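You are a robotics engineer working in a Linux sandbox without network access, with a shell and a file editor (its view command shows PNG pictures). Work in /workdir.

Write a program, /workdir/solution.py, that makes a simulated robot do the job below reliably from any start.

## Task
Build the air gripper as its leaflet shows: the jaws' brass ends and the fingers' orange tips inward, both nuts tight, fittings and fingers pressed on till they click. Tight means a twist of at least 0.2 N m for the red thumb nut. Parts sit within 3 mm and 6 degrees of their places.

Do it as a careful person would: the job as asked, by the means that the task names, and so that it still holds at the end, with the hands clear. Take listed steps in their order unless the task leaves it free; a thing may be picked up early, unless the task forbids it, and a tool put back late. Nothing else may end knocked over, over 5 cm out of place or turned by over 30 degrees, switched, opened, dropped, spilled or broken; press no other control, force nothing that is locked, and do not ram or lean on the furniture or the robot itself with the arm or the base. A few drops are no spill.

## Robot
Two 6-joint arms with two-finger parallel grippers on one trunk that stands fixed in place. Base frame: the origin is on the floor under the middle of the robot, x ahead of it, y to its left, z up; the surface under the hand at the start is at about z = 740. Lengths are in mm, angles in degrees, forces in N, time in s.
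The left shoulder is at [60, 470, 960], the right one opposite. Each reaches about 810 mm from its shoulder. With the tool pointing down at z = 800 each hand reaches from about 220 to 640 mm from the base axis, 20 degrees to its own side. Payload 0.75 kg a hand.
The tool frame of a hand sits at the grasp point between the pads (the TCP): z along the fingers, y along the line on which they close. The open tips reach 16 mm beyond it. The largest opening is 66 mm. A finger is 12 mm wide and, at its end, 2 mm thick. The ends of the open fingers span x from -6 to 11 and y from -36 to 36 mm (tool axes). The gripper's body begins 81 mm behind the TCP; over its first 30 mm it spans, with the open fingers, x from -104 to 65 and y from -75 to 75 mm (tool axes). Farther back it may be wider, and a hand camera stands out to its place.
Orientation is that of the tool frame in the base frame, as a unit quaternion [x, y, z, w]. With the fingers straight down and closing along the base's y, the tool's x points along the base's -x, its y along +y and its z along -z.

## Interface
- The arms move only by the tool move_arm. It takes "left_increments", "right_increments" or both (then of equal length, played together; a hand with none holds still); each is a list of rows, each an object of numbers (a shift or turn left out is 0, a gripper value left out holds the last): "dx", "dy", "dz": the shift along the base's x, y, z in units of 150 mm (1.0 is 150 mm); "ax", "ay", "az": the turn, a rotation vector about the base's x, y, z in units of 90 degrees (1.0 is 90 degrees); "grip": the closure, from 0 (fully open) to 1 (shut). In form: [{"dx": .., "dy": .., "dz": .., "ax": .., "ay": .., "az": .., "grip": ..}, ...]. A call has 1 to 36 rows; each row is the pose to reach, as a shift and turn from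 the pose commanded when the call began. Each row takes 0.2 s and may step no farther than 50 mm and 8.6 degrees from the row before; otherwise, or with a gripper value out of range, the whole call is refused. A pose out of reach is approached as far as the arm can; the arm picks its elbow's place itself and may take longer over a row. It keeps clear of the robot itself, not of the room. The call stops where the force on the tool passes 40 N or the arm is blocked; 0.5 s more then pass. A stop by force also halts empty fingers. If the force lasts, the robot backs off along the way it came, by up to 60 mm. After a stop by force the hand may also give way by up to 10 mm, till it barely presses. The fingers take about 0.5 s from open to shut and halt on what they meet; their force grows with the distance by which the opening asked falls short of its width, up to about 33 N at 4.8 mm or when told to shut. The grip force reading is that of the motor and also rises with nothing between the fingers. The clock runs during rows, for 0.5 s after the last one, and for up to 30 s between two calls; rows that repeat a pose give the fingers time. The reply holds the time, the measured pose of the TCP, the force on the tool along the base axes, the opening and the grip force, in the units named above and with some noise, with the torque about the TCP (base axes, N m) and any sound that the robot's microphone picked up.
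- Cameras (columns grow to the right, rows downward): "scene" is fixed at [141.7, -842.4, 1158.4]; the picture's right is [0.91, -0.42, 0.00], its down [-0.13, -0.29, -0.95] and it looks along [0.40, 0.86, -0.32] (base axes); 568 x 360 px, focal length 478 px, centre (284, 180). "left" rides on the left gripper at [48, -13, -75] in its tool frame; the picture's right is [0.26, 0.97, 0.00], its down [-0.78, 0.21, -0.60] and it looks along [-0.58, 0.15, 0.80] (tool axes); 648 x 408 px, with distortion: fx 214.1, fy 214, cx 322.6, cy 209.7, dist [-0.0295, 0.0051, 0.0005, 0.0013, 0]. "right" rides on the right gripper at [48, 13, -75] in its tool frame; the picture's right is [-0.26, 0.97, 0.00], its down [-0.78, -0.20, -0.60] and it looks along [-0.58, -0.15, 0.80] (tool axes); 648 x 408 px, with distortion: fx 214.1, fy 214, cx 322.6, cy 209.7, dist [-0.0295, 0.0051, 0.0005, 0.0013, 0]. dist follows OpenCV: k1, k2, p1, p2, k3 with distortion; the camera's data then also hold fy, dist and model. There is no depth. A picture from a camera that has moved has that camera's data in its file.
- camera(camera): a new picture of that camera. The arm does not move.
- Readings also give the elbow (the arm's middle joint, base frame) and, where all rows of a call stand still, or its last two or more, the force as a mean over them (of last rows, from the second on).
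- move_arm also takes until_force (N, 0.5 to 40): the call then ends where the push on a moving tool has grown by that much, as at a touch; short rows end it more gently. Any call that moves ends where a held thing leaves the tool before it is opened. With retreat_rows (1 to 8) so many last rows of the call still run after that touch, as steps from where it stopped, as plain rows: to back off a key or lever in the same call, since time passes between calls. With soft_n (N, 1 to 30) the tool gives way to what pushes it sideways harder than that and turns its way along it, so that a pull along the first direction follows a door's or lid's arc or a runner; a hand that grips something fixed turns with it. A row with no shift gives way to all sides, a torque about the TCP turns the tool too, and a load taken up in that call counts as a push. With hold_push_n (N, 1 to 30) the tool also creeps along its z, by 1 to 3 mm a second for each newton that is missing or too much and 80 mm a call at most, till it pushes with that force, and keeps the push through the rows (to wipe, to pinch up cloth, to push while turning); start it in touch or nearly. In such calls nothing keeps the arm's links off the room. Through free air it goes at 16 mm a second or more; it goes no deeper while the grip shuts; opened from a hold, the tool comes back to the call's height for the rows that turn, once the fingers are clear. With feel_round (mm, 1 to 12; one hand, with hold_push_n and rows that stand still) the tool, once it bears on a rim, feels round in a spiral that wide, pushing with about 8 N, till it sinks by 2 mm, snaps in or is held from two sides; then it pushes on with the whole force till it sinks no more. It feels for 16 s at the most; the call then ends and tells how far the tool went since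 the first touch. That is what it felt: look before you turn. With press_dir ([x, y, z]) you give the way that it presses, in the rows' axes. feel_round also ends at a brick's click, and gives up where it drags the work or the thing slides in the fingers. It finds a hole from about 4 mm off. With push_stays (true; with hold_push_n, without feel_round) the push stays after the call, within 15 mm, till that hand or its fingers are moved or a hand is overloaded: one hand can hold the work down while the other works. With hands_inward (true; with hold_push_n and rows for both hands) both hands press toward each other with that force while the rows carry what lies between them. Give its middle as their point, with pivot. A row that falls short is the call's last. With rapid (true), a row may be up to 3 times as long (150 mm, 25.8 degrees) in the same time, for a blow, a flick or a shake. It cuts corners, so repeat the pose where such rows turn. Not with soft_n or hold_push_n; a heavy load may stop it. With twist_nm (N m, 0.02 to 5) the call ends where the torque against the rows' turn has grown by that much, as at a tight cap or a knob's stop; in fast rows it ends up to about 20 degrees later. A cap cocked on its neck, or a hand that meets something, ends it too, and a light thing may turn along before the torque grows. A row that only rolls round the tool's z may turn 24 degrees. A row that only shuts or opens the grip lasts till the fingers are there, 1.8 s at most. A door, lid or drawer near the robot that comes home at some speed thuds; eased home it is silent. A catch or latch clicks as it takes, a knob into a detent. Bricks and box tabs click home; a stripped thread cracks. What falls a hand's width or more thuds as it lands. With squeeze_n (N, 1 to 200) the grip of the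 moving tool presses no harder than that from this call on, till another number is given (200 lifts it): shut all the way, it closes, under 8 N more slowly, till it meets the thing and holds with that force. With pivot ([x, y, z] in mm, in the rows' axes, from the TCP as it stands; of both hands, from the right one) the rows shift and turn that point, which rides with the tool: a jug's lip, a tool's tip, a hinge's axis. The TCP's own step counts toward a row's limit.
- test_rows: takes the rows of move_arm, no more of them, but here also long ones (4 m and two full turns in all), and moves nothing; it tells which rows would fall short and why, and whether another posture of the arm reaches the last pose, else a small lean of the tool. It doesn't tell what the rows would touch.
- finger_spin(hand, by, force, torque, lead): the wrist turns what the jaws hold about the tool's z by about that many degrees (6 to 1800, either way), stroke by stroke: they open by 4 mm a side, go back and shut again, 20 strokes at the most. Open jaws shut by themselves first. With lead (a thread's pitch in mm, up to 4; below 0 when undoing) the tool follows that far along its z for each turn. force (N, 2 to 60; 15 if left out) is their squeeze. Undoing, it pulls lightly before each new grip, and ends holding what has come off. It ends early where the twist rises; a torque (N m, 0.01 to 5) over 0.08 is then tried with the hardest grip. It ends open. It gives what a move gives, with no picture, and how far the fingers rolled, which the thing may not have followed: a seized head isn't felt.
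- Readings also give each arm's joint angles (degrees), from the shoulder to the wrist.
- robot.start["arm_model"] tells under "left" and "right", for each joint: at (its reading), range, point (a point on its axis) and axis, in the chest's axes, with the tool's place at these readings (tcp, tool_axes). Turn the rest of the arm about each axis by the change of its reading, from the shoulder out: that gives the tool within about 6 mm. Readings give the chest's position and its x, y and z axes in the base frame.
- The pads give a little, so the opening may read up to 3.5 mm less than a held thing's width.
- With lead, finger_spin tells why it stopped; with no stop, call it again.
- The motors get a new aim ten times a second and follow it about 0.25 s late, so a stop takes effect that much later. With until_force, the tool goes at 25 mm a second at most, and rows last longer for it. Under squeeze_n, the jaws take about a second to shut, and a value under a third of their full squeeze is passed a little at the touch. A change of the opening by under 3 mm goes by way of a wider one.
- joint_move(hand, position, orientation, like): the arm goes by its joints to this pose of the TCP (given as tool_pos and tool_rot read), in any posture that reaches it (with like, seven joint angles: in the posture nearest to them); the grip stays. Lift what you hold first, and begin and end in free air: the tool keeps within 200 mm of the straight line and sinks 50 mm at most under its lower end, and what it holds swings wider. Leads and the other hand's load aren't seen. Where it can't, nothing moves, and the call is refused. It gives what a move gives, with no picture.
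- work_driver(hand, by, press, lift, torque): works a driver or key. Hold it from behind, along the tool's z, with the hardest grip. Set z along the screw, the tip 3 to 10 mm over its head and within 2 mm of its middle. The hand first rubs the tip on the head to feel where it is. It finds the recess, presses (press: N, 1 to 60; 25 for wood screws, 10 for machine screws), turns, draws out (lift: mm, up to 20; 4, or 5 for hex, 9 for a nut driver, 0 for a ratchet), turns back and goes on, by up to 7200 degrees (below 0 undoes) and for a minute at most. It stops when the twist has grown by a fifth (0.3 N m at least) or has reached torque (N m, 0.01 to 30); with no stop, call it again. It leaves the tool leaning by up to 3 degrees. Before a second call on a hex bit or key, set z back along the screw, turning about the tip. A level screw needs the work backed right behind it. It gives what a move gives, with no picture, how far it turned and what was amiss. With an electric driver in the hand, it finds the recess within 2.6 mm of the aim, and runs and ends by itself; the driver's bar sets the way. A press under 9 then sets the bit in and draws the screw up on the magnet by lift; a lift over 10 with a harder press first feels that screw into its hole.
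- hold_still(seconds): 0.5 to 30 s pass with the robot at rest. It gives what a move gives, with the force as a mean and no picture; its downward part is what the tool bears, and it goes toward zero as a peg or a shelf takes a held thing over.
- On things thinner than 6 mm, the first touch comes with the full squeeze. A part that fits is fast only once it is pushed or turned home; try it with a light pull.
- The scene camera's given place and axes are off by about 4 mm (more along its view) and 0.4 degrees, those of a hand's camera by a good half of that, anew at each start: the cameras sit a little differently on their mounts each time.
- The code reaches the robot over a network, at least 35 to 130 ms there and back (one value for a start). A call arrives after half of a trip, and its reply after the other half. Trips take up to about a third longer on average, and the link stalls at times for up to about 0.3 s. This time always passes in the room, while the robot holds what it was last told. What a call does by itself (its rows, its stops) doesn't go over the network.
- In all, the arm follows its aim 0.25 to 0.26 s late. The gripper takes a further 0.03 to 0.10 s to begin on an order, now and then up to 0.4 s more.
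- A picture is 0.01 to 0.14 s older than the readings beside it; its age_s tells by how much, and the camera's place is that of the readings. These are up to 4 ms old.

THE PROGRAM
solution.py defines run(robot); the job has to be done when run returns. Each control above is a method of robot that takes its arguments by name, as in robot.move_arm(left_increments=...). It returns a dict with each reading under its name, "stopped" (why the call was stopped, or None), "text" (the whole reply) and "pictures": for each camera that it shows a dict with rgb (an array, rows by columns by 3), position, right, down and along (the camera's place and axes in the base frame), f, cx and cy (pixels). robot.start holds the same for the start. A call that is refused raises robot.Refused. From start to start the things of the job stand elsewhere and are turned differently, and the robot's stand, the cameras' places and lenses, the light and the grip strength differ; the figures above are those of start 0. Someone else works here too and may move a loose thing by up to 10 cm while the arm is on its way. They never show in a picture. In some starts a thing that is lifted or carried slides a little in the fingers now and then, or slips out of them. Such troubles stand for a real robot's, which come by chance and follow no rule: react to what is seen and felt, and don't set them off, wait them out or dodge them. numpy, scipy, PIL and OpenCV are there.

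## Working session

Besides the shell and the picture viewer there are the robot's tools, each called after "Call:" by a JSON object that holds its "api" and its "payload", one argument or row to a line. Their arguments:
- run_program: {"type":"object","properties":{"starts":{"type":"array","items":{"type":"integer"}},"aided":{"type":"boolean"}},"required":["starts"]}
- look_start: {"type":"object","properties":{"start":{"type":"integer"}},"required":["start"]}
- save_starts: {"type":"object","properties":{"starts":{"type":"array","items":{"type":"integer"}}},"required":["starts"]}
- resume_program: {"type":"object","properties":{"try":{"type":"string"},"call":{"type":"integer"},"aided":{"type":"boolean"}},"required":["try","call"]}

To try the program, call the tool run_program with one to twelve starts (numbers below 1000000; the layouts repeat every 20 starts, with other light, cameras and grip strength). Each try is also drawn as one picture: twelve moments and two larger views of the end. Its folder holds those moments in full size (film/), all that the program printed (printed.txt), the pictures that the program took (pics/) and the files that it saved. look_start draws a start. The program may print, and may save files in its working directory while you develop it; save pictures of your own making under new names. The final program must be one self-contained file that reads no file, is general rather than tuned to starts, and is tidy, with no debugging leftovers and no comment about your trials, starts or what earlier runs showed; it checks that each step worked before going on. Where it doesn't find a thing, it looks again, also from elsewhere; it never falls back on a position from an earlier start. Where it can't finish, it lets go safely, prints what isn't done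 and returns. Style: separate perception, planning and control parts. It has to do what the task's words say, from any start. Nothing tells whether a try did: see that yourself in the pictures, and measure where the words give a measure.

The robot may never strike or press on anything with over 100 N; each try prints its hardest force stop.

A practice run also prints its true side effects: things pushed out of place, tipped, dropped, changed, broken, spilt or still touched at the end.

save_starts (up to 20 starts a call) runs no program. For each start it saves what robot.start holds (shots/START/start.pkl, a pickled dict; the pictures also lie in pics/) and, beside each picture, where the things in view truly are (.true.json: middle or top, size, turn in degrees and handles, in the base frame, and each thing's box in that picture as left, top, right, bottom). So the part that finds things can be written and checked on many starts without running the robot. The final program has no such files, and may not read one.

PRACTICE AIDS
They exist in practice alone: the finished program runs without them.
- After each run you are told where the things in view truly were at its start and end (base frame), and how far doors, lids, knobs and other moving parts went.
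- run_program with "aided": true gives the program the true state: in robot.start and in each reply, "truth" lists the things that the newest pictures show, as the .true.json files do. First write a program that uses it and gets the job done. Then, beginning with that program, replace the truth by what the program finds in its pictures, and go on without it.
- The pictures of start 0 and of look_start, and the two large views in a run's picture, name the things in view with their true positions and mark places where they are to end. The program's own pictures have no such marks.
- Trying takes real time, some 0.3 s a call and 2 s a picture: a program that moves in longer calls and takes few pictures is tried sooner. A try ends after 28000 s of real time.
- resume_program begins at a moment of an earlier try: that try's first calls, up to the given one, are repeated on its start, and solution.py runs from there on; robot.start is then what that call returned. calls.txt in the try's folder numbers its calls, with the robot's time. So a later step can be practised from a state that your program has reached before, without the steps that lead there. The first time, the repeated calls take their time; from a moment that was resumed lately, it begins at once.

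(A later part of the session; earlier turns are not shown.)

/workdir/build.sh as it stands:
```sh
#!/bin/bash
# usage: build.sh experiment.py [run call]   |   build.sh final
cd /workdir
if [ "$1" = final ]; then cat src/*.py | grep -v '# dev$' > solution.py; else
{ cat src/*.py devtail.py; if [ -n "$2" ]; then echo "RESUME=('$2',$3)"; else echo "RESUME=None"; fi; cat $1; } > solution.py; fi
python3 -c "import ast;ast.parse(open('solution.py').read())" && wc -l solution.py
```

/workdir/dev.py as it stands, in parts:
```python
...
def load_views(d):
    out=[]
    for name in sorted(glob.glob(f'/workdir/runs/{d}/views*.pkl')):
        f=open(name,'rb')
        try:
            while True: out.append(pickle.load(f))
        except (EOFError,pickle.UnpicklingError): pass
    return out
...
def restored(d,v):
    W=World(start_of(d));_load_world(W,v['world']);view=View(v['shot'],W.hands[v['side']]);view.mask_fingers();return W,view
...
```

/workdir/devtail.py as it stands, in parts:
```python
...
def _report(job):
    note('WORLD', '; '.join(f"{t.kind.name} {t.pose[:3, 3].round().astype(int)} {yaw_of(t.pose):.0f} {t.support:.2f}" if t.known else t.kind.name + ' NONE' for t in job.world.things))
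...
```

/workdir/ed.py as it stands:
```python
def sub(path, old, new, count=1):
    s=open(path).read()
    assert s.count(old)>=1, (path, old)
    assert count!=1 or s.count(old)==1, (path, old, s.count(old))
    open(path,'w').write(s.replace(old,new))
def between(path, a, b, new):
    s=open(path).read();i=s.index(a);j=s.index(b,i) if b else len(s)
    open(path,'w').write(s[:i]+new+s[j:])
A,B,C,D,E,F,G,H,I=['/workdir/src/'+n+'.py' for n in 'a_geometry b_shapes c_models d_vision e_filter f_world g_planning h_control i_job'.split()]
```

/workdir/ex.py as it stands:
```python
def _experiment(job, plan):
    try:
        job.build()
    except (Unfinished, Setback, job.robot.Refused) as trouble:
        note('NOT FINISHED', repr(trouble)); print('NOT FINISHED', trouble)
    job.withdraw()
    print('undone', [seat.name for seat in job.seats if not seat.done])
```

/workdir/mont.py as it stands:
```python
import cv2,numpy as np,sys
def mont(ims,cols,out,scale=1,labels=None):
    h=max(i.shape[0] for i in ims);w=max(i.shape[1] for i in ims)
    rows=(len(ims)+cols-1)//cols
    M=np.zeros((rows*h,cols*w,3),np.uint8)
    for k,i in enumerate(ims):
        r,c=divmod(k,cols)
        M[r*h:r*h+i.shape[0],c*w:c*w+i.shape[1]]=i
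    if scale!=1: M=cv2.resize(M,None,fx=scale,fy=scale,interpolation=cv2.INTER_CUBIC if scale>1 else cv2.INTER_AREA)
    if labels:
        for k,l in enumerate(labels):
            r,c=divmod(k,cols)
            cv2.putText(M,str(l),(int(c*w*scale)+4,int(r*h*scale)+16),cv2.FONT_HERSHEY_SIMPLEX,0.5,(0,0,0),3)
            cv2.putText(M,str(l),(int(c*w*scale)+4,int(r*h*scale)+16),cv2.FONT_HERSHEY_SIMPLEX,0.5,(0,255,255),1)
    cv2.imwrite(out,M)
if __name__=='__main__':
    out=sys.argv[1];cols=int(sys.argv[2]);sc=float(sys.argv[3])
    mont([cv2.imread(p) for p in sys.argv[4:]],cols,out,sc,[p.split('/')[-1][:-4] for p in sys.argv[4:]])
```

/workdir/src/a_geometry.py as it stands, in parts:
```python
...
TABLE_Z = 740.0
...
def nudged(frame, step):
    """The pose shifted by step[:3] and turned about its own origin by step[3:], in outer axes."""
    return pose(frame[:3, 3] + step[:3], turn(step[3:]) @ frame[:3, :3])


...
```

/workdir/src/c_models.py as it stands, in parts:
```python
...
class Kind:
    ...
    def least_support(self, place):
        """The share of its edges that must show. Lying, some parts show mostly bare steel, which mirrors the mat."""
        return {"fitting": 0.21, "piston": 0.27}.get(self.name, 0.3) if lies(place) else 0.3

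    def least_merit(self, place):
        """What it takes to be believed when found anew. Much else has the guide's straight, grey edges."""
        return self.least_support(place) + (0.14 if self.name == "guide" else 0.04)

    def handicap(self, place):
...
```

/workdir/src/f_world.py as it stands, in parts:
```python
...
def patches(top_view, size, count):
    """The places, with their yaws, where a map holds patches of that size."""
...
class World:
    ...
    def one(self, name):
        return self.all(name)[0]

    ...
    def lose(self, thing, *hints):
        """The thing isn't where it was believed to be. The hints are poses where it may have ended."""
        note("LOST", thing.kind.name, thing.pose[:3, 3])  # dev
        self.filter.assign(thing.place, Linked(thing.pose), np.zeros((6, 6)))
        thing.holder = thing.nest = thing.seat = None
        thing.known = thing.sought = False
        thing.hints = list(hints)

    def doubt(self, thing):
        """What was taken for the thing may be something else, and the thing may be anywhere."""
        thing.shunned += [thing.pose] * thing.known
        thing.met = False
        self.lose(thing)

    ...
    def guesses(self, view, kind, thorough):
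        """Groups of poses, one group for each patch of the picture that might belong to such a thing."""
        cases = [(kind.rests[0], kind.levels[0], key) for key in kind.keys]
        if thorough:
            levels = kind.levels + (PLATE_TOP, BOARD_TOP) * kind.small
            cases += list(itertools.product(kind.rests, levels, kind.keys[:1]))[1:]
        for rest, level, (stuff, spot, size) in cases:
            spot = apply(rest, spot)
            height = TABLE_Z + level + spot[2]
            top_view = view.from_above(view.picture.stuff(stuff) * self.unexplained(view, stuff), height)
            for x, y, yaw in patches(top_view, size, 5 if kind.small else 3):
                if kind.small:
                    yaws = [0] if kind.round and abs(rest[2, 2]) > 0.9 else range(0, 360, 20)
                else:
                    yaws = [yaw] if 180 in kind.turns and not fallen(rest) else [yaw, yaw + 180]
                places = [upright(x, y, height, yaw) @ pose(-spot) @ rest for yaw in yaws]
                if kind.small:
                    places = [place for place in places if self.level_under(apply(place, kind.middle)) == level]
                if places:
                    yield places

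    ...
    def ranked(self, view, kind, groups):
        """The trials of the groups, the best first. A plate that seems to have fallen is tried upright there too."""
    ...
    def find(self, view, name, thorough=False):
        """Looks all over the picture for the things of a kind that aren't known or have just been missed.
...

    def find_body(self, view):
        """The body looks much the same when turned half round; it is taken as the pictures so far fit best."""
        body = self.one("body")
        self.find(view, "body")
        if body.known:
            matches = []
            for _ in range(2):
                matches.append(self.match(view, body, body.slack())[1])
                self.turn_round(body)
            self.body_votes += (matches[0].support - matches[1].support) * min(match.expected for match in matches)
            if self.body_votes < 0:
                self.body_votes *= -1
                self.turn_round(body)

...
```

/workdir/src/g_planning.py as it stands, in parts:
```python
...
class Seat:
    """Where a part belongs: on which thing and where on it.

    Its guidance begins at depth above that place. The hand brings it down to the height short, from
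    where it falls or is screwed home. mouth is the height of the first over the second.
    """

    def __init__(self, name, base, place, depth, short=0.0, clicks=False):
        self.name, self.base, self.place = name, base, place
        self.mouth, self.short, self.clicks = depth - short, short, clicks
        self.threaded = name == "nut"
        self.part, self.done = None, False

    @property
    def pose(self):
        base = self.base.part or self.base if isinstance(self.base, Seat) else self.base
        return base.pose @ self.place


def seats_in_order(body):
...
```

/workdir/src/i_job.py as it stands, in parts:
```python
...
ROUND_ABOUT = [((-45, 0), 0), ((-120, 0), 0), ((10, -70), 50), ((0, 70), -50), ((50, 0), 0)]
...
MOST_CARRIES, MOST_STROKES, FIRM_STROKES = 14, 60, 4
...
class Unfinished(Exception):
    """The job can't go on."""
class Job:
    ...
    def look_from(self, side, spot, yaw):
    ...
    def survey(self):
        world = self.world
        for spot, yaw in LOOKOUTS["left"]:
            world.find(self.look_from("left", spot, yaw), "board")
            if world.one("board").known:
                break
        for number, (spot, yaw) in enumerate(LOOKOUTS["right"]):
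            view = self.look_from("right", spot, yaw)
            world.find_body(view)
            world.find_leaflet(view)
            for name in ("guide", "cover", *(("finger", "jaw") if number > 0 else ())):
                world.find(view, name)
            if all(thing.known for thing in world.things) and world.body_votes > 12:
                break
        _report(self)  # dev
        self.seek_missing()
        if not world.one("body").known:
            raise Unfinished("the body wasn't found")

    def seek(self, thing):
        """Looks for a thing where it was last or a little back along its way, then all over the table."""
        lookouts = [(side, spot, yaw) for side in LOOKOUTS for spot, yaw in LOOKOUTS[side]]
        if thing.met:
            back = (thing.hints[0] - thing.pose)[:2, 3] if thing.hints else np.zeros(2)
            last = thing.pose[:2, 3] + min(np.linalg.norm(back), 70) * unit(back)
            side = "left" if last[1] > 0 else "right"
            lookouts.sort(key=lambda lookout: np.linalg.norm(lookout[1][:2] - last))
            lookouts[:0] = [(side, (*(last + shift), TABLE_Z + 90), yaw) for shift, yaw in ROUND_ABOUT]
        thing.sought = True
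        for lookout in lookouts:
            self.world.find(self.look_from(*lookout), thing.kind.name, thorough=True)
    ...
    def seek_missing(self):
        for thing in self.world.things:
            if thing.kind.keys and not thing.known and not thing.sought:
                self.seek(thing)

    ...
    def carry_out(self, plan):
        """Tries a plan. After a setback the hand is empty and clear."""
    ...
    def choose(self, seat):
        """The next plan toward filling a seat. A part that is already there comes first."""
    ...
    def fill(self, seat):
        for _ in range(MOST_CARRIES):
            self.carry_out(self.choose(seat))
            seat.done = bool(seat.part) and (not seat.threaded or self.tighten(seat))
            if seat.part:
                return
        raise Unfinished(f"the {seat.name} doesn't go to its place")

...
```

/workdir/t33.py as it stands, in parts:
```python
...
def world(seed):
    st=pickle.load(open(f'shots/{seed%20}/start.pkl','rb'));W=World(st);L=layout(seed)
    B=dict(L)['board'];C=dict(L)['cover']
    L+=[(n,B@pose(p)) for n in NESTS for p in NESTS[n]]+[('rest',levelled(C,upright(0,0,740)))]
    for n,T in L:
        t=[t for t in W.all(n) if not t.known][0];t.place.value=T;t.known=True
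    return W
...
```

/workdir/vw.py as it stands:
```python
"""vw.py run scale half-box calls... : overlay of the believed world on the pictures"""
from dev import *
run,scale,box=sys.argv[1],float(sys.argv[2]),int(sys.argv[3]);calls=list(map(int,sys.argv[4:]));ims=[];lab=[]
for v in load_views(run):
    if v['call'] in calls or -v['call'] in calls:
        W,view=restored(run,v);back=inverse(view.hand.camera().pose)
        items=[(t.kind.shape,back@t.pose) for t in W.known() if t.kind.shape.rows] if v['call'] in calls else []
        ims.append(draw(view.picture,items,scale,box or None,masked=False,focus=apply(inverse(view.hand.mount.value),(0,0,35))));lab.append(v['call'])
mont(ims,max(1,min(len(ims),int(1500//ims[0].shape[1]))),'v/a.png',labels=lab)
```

```bash
cd /workdir; n=$(grep -n "seat [0-9]*$" runs/031_start316/notes.txt | head -1 | cut -d: -f1); grep WORLD runs/03[01]_start316/notes.txt | cut -c1-110; sed -n "$n,+22p" runs/031_start316/notes.txt | cut -c1-110
```

```text
runs/030_start316/notes.txt:[10 20s] WORLD body [ 520 -125  740] -0 0.66; board [510 110 740] -17 0.69; leafle
runs/031_start316/notes.txt:[12 26s] WORLD body [ 521 -150  740] -0 0.34; board [511 111 740] -17 0.62; leafle
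[82 171s] PLAN piston right lean 0  yaw -135 seat 6
[84 175s]    look right guide 0.54; body MISS
[84 175s]    sight piston 0.54 
[85 176s] lined up [-0.3  0.4  0.1  0.2 -0.  -0.2]
[86 178s] at take, off [ 1.3 -0.6 -0.7 -0.  -0.2  0.1]
[87 179s] closed 10.0 33.0 [ 1.4 -0.8 -0.4  0.  -0.   0.1]
[89 180s]    look right piston MISS; guide 0.53
[89 180s]    sight piston(held) 0.52 
[89 180s] in hand [-0.4 -0.3  0.2  0.4 -0.1 -0. ]
[91 184s]    look right piston MISS; body MISS
[91 184s]    sight piston(held) 0.63 
[91 184s] in hand [-0.6 -0.4  0.2  0.6 -0.4 -0. ]
[92 185s] lined up [ 0.7 -1.7 -0.3 -0.  -0.   0. ]
[93 185s]    look right piston MISS; body MISS
[93 185s]    sight piston(held) 0.62 
[93 185s] in hand [-0.7 -0.5  0.2  0.7 -0.5 -0. ]
[94 186s] lined up [ 2.2 -0.1  1.4  0.2 -0.1 -0. ]
[95 187s] lined up [ 0.1  0.4 -0.3 -0.1  0.1 -0.1]
[96 189s] sunk to 8.0 [-1.9 -0.5 -4.5 -0.3  0.3  0.2] [-4.3 -2.5  5.4]
[97 192s] STIRRED [-2.4 -0.6 -4.7 -0.3  0.6  0.3] [14.5 10.1  0.6]
[97 192s] SETBACK in deliver the piston catches on its way in
[99 194s] lined up [-0.3 -0.4  0.1 -0.2  0.  -0.1]
[100 194s]    look right piston MISS; body MISS
```

```bash
cd /workdir; head -8 runs/031_start316/notes.txt | cut -c1-100; python3 vw.py 031_start316 0.75 0 6 8 12; grep -h WORLD runs/0[123]*/notes.txt | sed 's/.*WORLD body \[[^]]*\] *[-0-9]* \([0-9.]*\);.*/\1/' | sort -n | uniq -c | awk '{printf "%s:%s ",$2,$1}'; echo; python3 - <<'E'
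import glob,re,collections,numpy as np
S=collections.defaultdict(list)
for f in glob.glob('runs/0[23]*/notes.txt'):
    for l in open(f):
        if 'WORLD' in l:
            for part in l.split('WORLD')[1].split(';'):
                w=part.split()
                if w[-1]!='NONE': S[w[0]].append(float(w[-1]))
for k,v in S.items(): print(k,np.sort(v)[:6],np.median(v))
E
```

```text
[3 6s]    look left 
[6 13s]    look right nut 0.62; nut 0.59
[8 16s]    look right guide 0.66; cover 0.51
[10 21s]    look right cover 0.63; finger 0.61
[12 26s]    look right body MISS; cover 0.64
[12 26s] WORLD body [ 521 -150  740] -0 0.34; board [511 111 740] -17 0.62; leaflet [660  -1 740] 1 
[15 33s]    look left fitting 0.52; sensor 0.60
[15 33s]    sight piston 0.51 
0.34:1 0.44:2 0.46:1 0.49:1 0.50:1 0.51:1 0.52:2 0.53:2 0.54:8 0.55:9 0.56:4 0.57:3 0.58:6 0.59:1 0.60:8 0.61:3 0.62:5 0.63:4 0.64:5 0.65:3 0.66:6 0.67:2 0.68:6 0.69:6 0.70:2 0.71:5 0.72:5 
body [0.34 0.44 0.46 0.49 0.5  0.51] 0.62
board [0.44 0.47 0.47 0.47 0.48 0.49] 0.71
leaflet [0.33 0.34 0.38 0.38 0.41 0.41] 0.635
rest [0. 0. 0. 0. 0. 0.] 0.0
guide [0.36 0.41 0.44 0.44 0.48 0.48] 0.64
cover [0.41 0.43 0.46 0.46 0.46 0.48] 0.6
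finger [0.31 0.34 0.37 0.38 0.38 0.4 ] 0.57
nut [0.32 0.39 0.4  0.44 0.46 0.48] 0.63
sensor [0.3  0.31 0.32 0.36 0.38 0.4 ] 0.55
fitting [0.33 0.34 0.39 0.4  0.4  0.41] 0.54
piston [0.31 0.35 0.38 0.38 0.39 0.4 ] 0.49
jaw [0.35 0.35 0.36 0.36 0.37 0.38] 0.485
```

View /workdir/v/a.png

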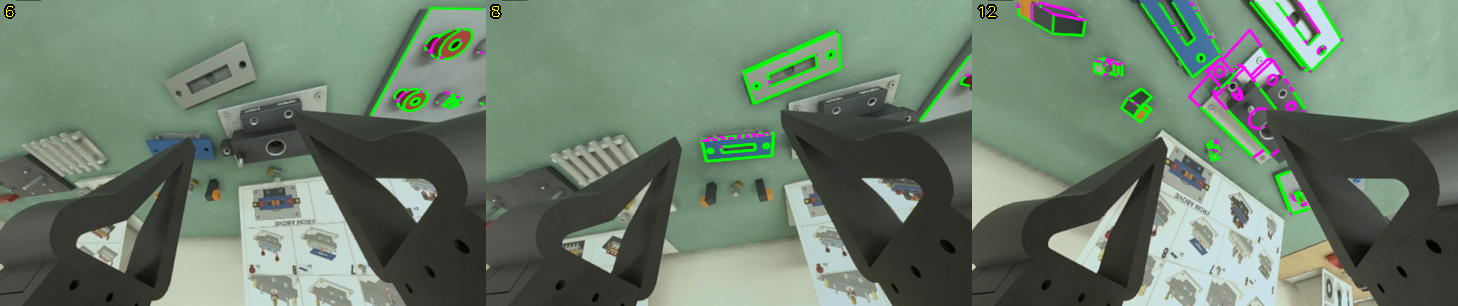

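```bash
cd /workdir; cat > t50.py <<'E'
from dev import *
note=lambda *a:None
for d in sorted(glob.glob('runs/02[5-9]_*')+glob.glob('runs/03[01]_*')):
    run=d[5:]
    if not os.path.exists(d+'/views.pkl'): continue
    end=[int(l.split()[0][1:]) for l in open(d+'/notes.txt') if 'WORLD' in l][0];out=[]
    for v in load_views(run):
        if v['call']>end: break
        if v['side']!='right': continue
        W,view=restored(run,v);b=W.one('body');b.known=False
        t=time.time();R=W.ranked(view,b.kind,list(W.guesses(view,b.kind,False)))
        out.append(f"{R[0][0]:.2f}@{np.linalg.norm(R[0][2][:2,3]-(525,-120)):<3.0f}" if R else '   -    ')
    print(run[:3],run[9:],*out,end=' | ' if len(out)<0 else '\n')
E
python3 t50.py | paste - - 
```

```text
025 344 0.61@1   0.06@227 0.32@31  0.32@14 	025 346 0.53@6   0.07@32  0.27@29 
025 351 0.57@6   0.09@36 	025 358 0.61@4   0.10@219 0.34@21 
026 344 0.61@1   0.07@59  0.32@30  0.67@1  	026 351 0.58@6   0.07@29 
026 358 0.60@4   0.09@220 0.29@28 	026 360 0.50@3   0.06@127
027 344 0.62@1   0.08@233 0.32@31  0.33@13 	027 346 0.54@4   0.08@32  0.30@24 
027 351 0.57@6   0.07@30 	027 360 0.51@2   0.05@222
029 421 0.57@7   0.09@56  0.32@39  0.36@17  0.06@190	029 423 0.54@10  0.10@41  0.30@30  0.33@8  
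029 426 0.51@7   0.05@52  0.31@23 	029 428 0.46@1   0.08@221 0.30@26 
029 429 0.58@2   0.08@70  0.36@27 	029 430 0.50@6   0.06@32  0.29@31  0.31@13  0.07@221
029 431 0.62@14  0.07@47 	029 432 0.59@5   0.13@34 
029 434 0.59@4   0.11@35 	029 437 0.45@22  0.06@68  0.31@38  0.22@25 
029 438 0.43@3   0.07@45  0.32@21 	029 439 0.48@4   0.08@223 0.26@39  0.56@3      -     0.56@3   0.09@25 
030 305 0.60@5   0.11@39 	030 311 0.57@7   0.06@206
030 316 0.56@4   0.14@109 0.31@39 	030 429 0.57@3   0.08@64  0.32@30 
031 311 0.56@8   0.07@33 	031 316 0.33@5   0.08@238 0.34@30  0.23@35 
031 429 0.58@3   0.09@233 0.36@26 	
```

```bash
cd /workdir; python3 - <<'E'
from ed import *
sub(F,'''        """Groups of poses, one group for each patch of the picture that might belong to such a thing."""
''','''        """Groups of poses for the patches of the picture that might belong to such a thing.

        The black body's patch may be cut short by a finger, so the body is also tried slid along it.
        """
''')
sub(F,'''            for x, y, yaw in patches(top_view, size, 5 if kind.small else 3):
''','''            slides = (0, -10, 10, -20, 20, -30, 30) if kind.fixed else (0,)
            for (x, y, yaw), slide in itertools.product(patches(top_view, size, 5 if kind.small else 3), slides):
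''')
sub(F,"@ pose(-spot) @ rest for yaw in yaws]","@ pose((0, slide, 0) - spot) @ rest for yaw in yaws]")
sub(C,'''        """What it takes to be believed when found anew. Much else has the guide's straight, grey edges."""
        return self.least_support(place) + (0.14 if self.name == "guide" else 0.04)
''','''        """What it takes to be believed when found anew. Long, straight, grey edges also fit in wrong places."""
        return self.least_support(place) + (0.14 if self.name in ("guide", "body") else 0.04)
''')
E
sed -i 's/t=time.time();R=/t=time.time();R=/; s/out.append(f"{R\[0\]\[0\]:.2f}@/out.append(f"{R[0][0]:.2f}{"*" if abs(yaw_of(R[0][2]))>90 else "@"}/' t50.py; time python3 t50.py | paste - - 
```

```text
025 344 0.61@1   0.10@51  0.71@0   0.67@1  	025 346 0.53@6   0.08*31  0.69@6  
025 351 0.57@6   0.09*36 	025 358 0.61@4   0.11*224 0.71@5  
026 344 0.61@1   0.10*58  0.70@1   0.67@1  	026 351 0.58@6   0.08*145
026 358 0.60@4   0.11*225 0.71@5  	026 360 0.51@3   0.08*48 
027 344 0.62@1   0.09*58  0.71@0   0.67@1  	027 346 0.54@4   0.08*32  0.69@5  
027 351 0.58@6   0.09*145	027 360 0.51@2   0.08*40 
029 421 0.57@7   0.10*43  0.69@7   0.66@8   0.08*198	029 423 0.55@10  0.10*41  0.46*9   0.63@9  
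029 426 0.51@7   0.08@51  0.64@6  	029 428 0.46@1   0.09*230 0.61@0  
029 429 0.58@2   0.08*70  0.48*3  	029 430 0.50@6   0.08*44  0.63@5   0.57@5   0.08*201
029 431 0.62@14  0.09*145	029 432 0.59@5   0.14*35 
029 434 0.59@4   0.14*33 	029 437 0.45@22  0.08*65  0.60@12  0.54@12 
029 438 0.43@3   0.08@27  0.60@4  	029 439 0.48@4   0.09@36  0.64@4   0.56@3      -     0.56@3   0.09*22 
030 305 0.60@5   0.11*40 	030 311 0.57@7   0.09@51 
030 316 0.56@4   0.14*109 0.66@7  	030 429 0.58@3   0.11*255 0.49*3  
031 311 0.56@8   0.11*52 	031 316 0.55@3   0.11*36  0.67@6   0.60@6  
031 429 0.58@3   0.11*256 0.50*4  	
real	2m43.062s
user	2m40.674s
sys	0m1.187s
```

```bash
cd /workdir; python3 - <<'E'
from ed import *
sub(F,'''        body = self.one("body")
        self.find(view, "body")
        if body.known:
            matches = []
''','''        body = self.one("body")
        if body in view.missed:
            self.lose(body)
            self.body_votes = 0.0
        self.find(view, "body")
        if body in view.seen:
            matches = []
''')
sub(F,'''    def find_body(self, view):
''','''    @property
    def sure_of_body(self):
        return self.body_votes > 12 and self.one("body").misses < 2

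    def find_body(self, view):
''')
sub(I,"and world.body_votes > 12:","and world.sure_of_body:")
sub(I,'''        self.seek_missing()
        if not world.one("body").known:
            raise Unfinished("the body wasn't found")
''','''        self.seek_missing()
        self.confirm_body()

    def confirm_body(self):
        """Looks at the body from more sides while its place or its front is in doubt."""
        body = self.world.one("body")
        for shift, yaw in ROUND_ABOUT:
            if body.known and not self.world.sure_of_body:
                note("CONFIRM", self.world.body_votes, body.misses)  # dev
                self.world.find_body(self.look_from("right", (*(body.pose[:2, 3] + shift), TABLE_Z + 160), yaw))
                if not body.known:
                    self.seek(body)
        if not body.known:
            raise Unfinished("the body wasn't found")
''')
sub(I,'''        for _ in range(MOST_CARRIES):
            self.carry_out(self.choose(seat))
''','''        for _ in range(MOST_CARRIES):
            if not any(other.part for other in self.seats):
                self.confirm_body()
            self.carry_out(self.choose(seat))
''')
E
cat > exb.py <<'E'
def _experiment(job, plan):
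    mode = int(abs(job.robot.start['right_tool_pos'][0]) * 10) % 2
    W = job.world; body = W.one('body')
    job.survey()
    note('VOTES', W.body_votes)
    body.place.value = nudged(body.pose, np.r_[0, -30, 0, 0, 0, 180 * mode])
    job.fill(job.seats[0]); job.fill(job.seats[1]); _report(job)
    print(mode, [s.done for s in job.seats[:2]])
E
./build.sh exb.py; python3 -c "import solution"
```

```text
2471 solution.py
```

Call:
{"api": "run_program", "payload": {
  "starts": [316,438]
}}

```text
start 316: the program ran to its end; ended at 214 s after 141 calls; force stops 0; side effects: none; picture: runs/032_start316/film.png
truly, at the start (base frame, mm): gripper piston middle [572.0, 97.0, 773.0], turned 74.0 degrees; jaw guide middle [416.0, -199.0, 748.0], turned -83.0 degrees; blue cover plate middle [524.0, -306.0, 754.0], turned -100.0 degrees; sliding jaw middle [627.0, -132.0, 755.0], turned 62.0 degrees; yellow sensor middle [473.0, 184.0, 766.0], turned 74.0 degrees; sliding jaw middle [634.0, -337.0, 755.0], turned -60.0 degrees; yellow sensor middle [530.0, 167.0, 766.0], turned 74.0 degrees; gripper finger middle [640.0, -276.0, 766.0], turned -89.0 degrees; air fitting middle [457.0, 131.0, 761.0], turned 74.0 degrees; red thumb nut middle [442.0, 79.0, 769.0], turned 74.0 degrees; gripper finger middle [620.0, -399.0, 766.0], turned 103.0 degrees; air fitting middle [515.0, 114.0, 761.0], turned 74.0 degrees; red thumb nut middle [499.0, 62.0, 769.0], turned 74.0 degrees; kit board middle [515.0, 114.0, 752.0], turned -106.0 degrees; plate rest middle [524.0, -306.0, 746.0], turned -100.0 degrees
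truly, at the end (base frame, mm): gripper piston middle [572.0, 99.0, 773.0], turned 73.0 degrees; jaw guide middle [416.0, -199.0, 748.0], turned -83.0 degrees; blue cover plate middle [524.0, -306.0, 754.0], turned -100.0 degrees; sliding jaw middle [627.0, -132.0, 755.0], turned 62.0 degrees; yellow sensor middle [473.0, 186.0, 766.0], turned 74.0 degrees; sliding jaw middle [634.0, -337.0, 755.0], turned -60.0 degrees; gripper finger middle [640.0, -276.0, 766.0], turned -89.0 degrees; air fitting middle [482.0, -95.0, 787.0], turned 31.0 degrees; red thumb nut middle [442.0, 81.0, 769.0], turned 73.0 degrees; gripper finger middle [620.0, -399.0, 766.0], turned 103.0 degrees; air fitting middle [482.0, -145.0, 787.0], turned 0.0 degrees; red thumb nut middle [499.0, 64.0, 769.0], turned 73.0 degrees; plate rest middle [524.0, -306.0, 746.0], turned -100.0 degrees; kit board middle [515.0, 116.0, 752.0], turned -107.0 degrees; gripper leaflet middle [758.0, -14.0, 873.0], turned -89.0 degrees; locating dowel middle [648.0, -537.0, 761.0], turned -90.0 degrees
Trying again: the fitting doesn't click.
Trying again: the fitting doesn't click.
Trying again: the fitting doesn't click.
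1 [True, True]

start 438: the program ran to its end; ended at 237 s after 164 calls; force stops 0; side effects: none; picture: runs/032_start438/film.png
truly, at the start (base frame, mm): gripper piston middle [491.0, 80.0, 773.0], turned 107.0 degrees; jaw guide middle [413.0, -309.0, 748.0], turned -119.0 degrees; blue cover plate middle [538.0, -348.0, 754.0], turned -77.0 degrees; sliding jaw middle [629.0, -281.0, 755.0], turned 96.0 degrees; yellow sensor middle [360.0, 98.0, 766.0], turned 107.0 degrees; sliding jaw middle [622.0, -359.0, 755.0], turned -66.0 degrees; yellow sensor middle [418.0, 115.0, 766.0], turned 107.0 degrees; gripper finger middle [637.0, -218.0, 766.0], turned -119.0 degrees; air fitting middle [376.0, 45.0, 761.0], turned 107.0 degrees; red thumb nut middle [392.0, -7.0, 769.0], turned 107.0 degrees; gripper finger middle [693.0, -310.0, 766.0], turned 73.0 degrees; air fitting middle [434.0, 63.0, 761.0], turned 107.0 degrees; red thumb nut middle [449.0, 10.0, 769.0], turned 107.0 degrees; kit board middle [434.0, 63.0, 752.0], turned -73.0 degrees
truly, at the end (base frame, mm): gripper piston middle [491.0, 80.0, 773.0], turned 107.0 degrees; jaw guide middle [413.0, -309.0, 748.0], turned -119.0 degrees; blue cover plate middle [538.0, -348.0, 754.0], turned -77.0 degrees; sliding jaw middle [629.0, -281.0, 755.0], turned 96.0 degrees; yellow sensor middle [360.0, 97.0, 766.0], turned 107.0 degrees; sliding jaw middle [622.0, -359.0, 755.0], turned -66.0 degrees; yellow sensor middle [418.0, 115.0, 766.0], turned 107.0 degrees; gripper finger middle [637.0, -218.0, 766.0], turned -119.0 degrees; air fitting middle [482.0, -95.0, 787.0], turned 60.0 degrees; red thumb nut middle [392.0, -8.0, 769.0], turned 107.0 degrees;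 gripper finger middle [693.0, -310.0, 766.0], turned 73.0 degrees; air fitting middle [482.0, -145.0, 787.0], turned 75.0 degrees; red thumb nut middle [450.0, 10.0, 769.0], turned 107.0 degrees; plate rest middle [538.0, -348.0, 746.0], turned -77.0 degrees; kit board middle [434.0, 62.0, 752.0], turned -73.0 degrees; gripper leaflet middle [824.0, -120.0, 873.0], turned -90.0 degrees
Trying again: the fitting doesn't click.
Trying again: the fitting doesn't click.
Trying again: the fitting doesn't click.
Trying again: the fitting doesn't click.
Trying again: the fitting doesn't click.
Trying again: the fitting doesn't click.
1 [True, True]
```

```bash
cd /workdir; cp old/final_028.py solution.py; grep -hE "WORLD|VOTES|CONFIRM|LOST|SETBACK|SEATED|PLAN" runs/032_*/notes.txt | cut -c1-90
```

```text
[10 21s] WORLD body [ 520 -125  740] -0 0.67; board [510 110 740] -17 0.69; leaflet [660 -
[10 21s] VOTES 97.91556367885906
[10 21s] PLAN fitting left lean 5  yaw 133 (array([330., -50.]), 0) 6
[22 43s] PLAN fitting right lean 4  yaw -120 seat 5
[46 77s] SETBACK in deliver the fitting doesn't click
[58 90s] SETBACK in deliver the fitting doesn't click
[70 103s] SETBACK in deliver the fitting doesn't click
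[76 114s] CONFIRM 97.91556367885906 4
[78 117s] LOST body [ 520.9 -155.9  740. ]
[86 136s] CONFIRM 0.0 0
[88 141s] PLAN fitting right lean 0  yaw -150 seat 2
[107 164s] SEATED fitting 1.7
[107 164s] PLAN fitting left lean 5  yaw 148 (array([330., -50.]), 0) 6
[119 186s] PLAN fitting right lean 0  yaw -120 seat 1
[141 214s] SEATED fitting 2.0
[141 214s] WORLD body [ 521 -126  740] -0 0.56; board [512 111 740] -17 0.72; leaflet [661
[10 22s] WORLD body [ 526 -115  740] 1 0.59; board [433  67 740] 17 0.62; leaflet [ 732 -1
[10 22s] VOTES 53.308808875878974
[10 22s] PLAN fitting right lean 12  yaw -118 seat 15
[30 53s] SETBACK in deliver the fitting doesn't click
[43 68s] SETBACK in deliver the fitting doesn't click
[55 82s] SETBACK in deliver the fitting doesn't click
[61 93s] PLAN fitting right lean 8  yaw -135 seat 10
[83 118s] SETBACK in deliver the fitting doesn't click
[95 132s] SETBACK in deliver the fitting doesn't click
[107 145s] SETBACK in deliver the fitting doesn't click
[113 156s] CONFIRM 53.308808875878974 4
[115 160s] LOST body [ 525.8 -145.5  740. ]
[123 179s] CONFIRM 0.0 0
[125 186s] PLAN fitting right lean 0  yaw -135 seat 2
[145 213s] SEATED fitting 2.8
[145 213s] PLAN fitting right lean 24  yaw -118 seat 33
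[164 236s] SEATED fitting 1.5
[164 236s] WORLD body [ 525 -115  740] 0 0.41; board [432  66 740] 17 0.66; leaflet [ 734 
```

```bash
cd /workdir; ./build.sh ex.py; cp -r src old/src_033
```

```text
2470 solution.py
```

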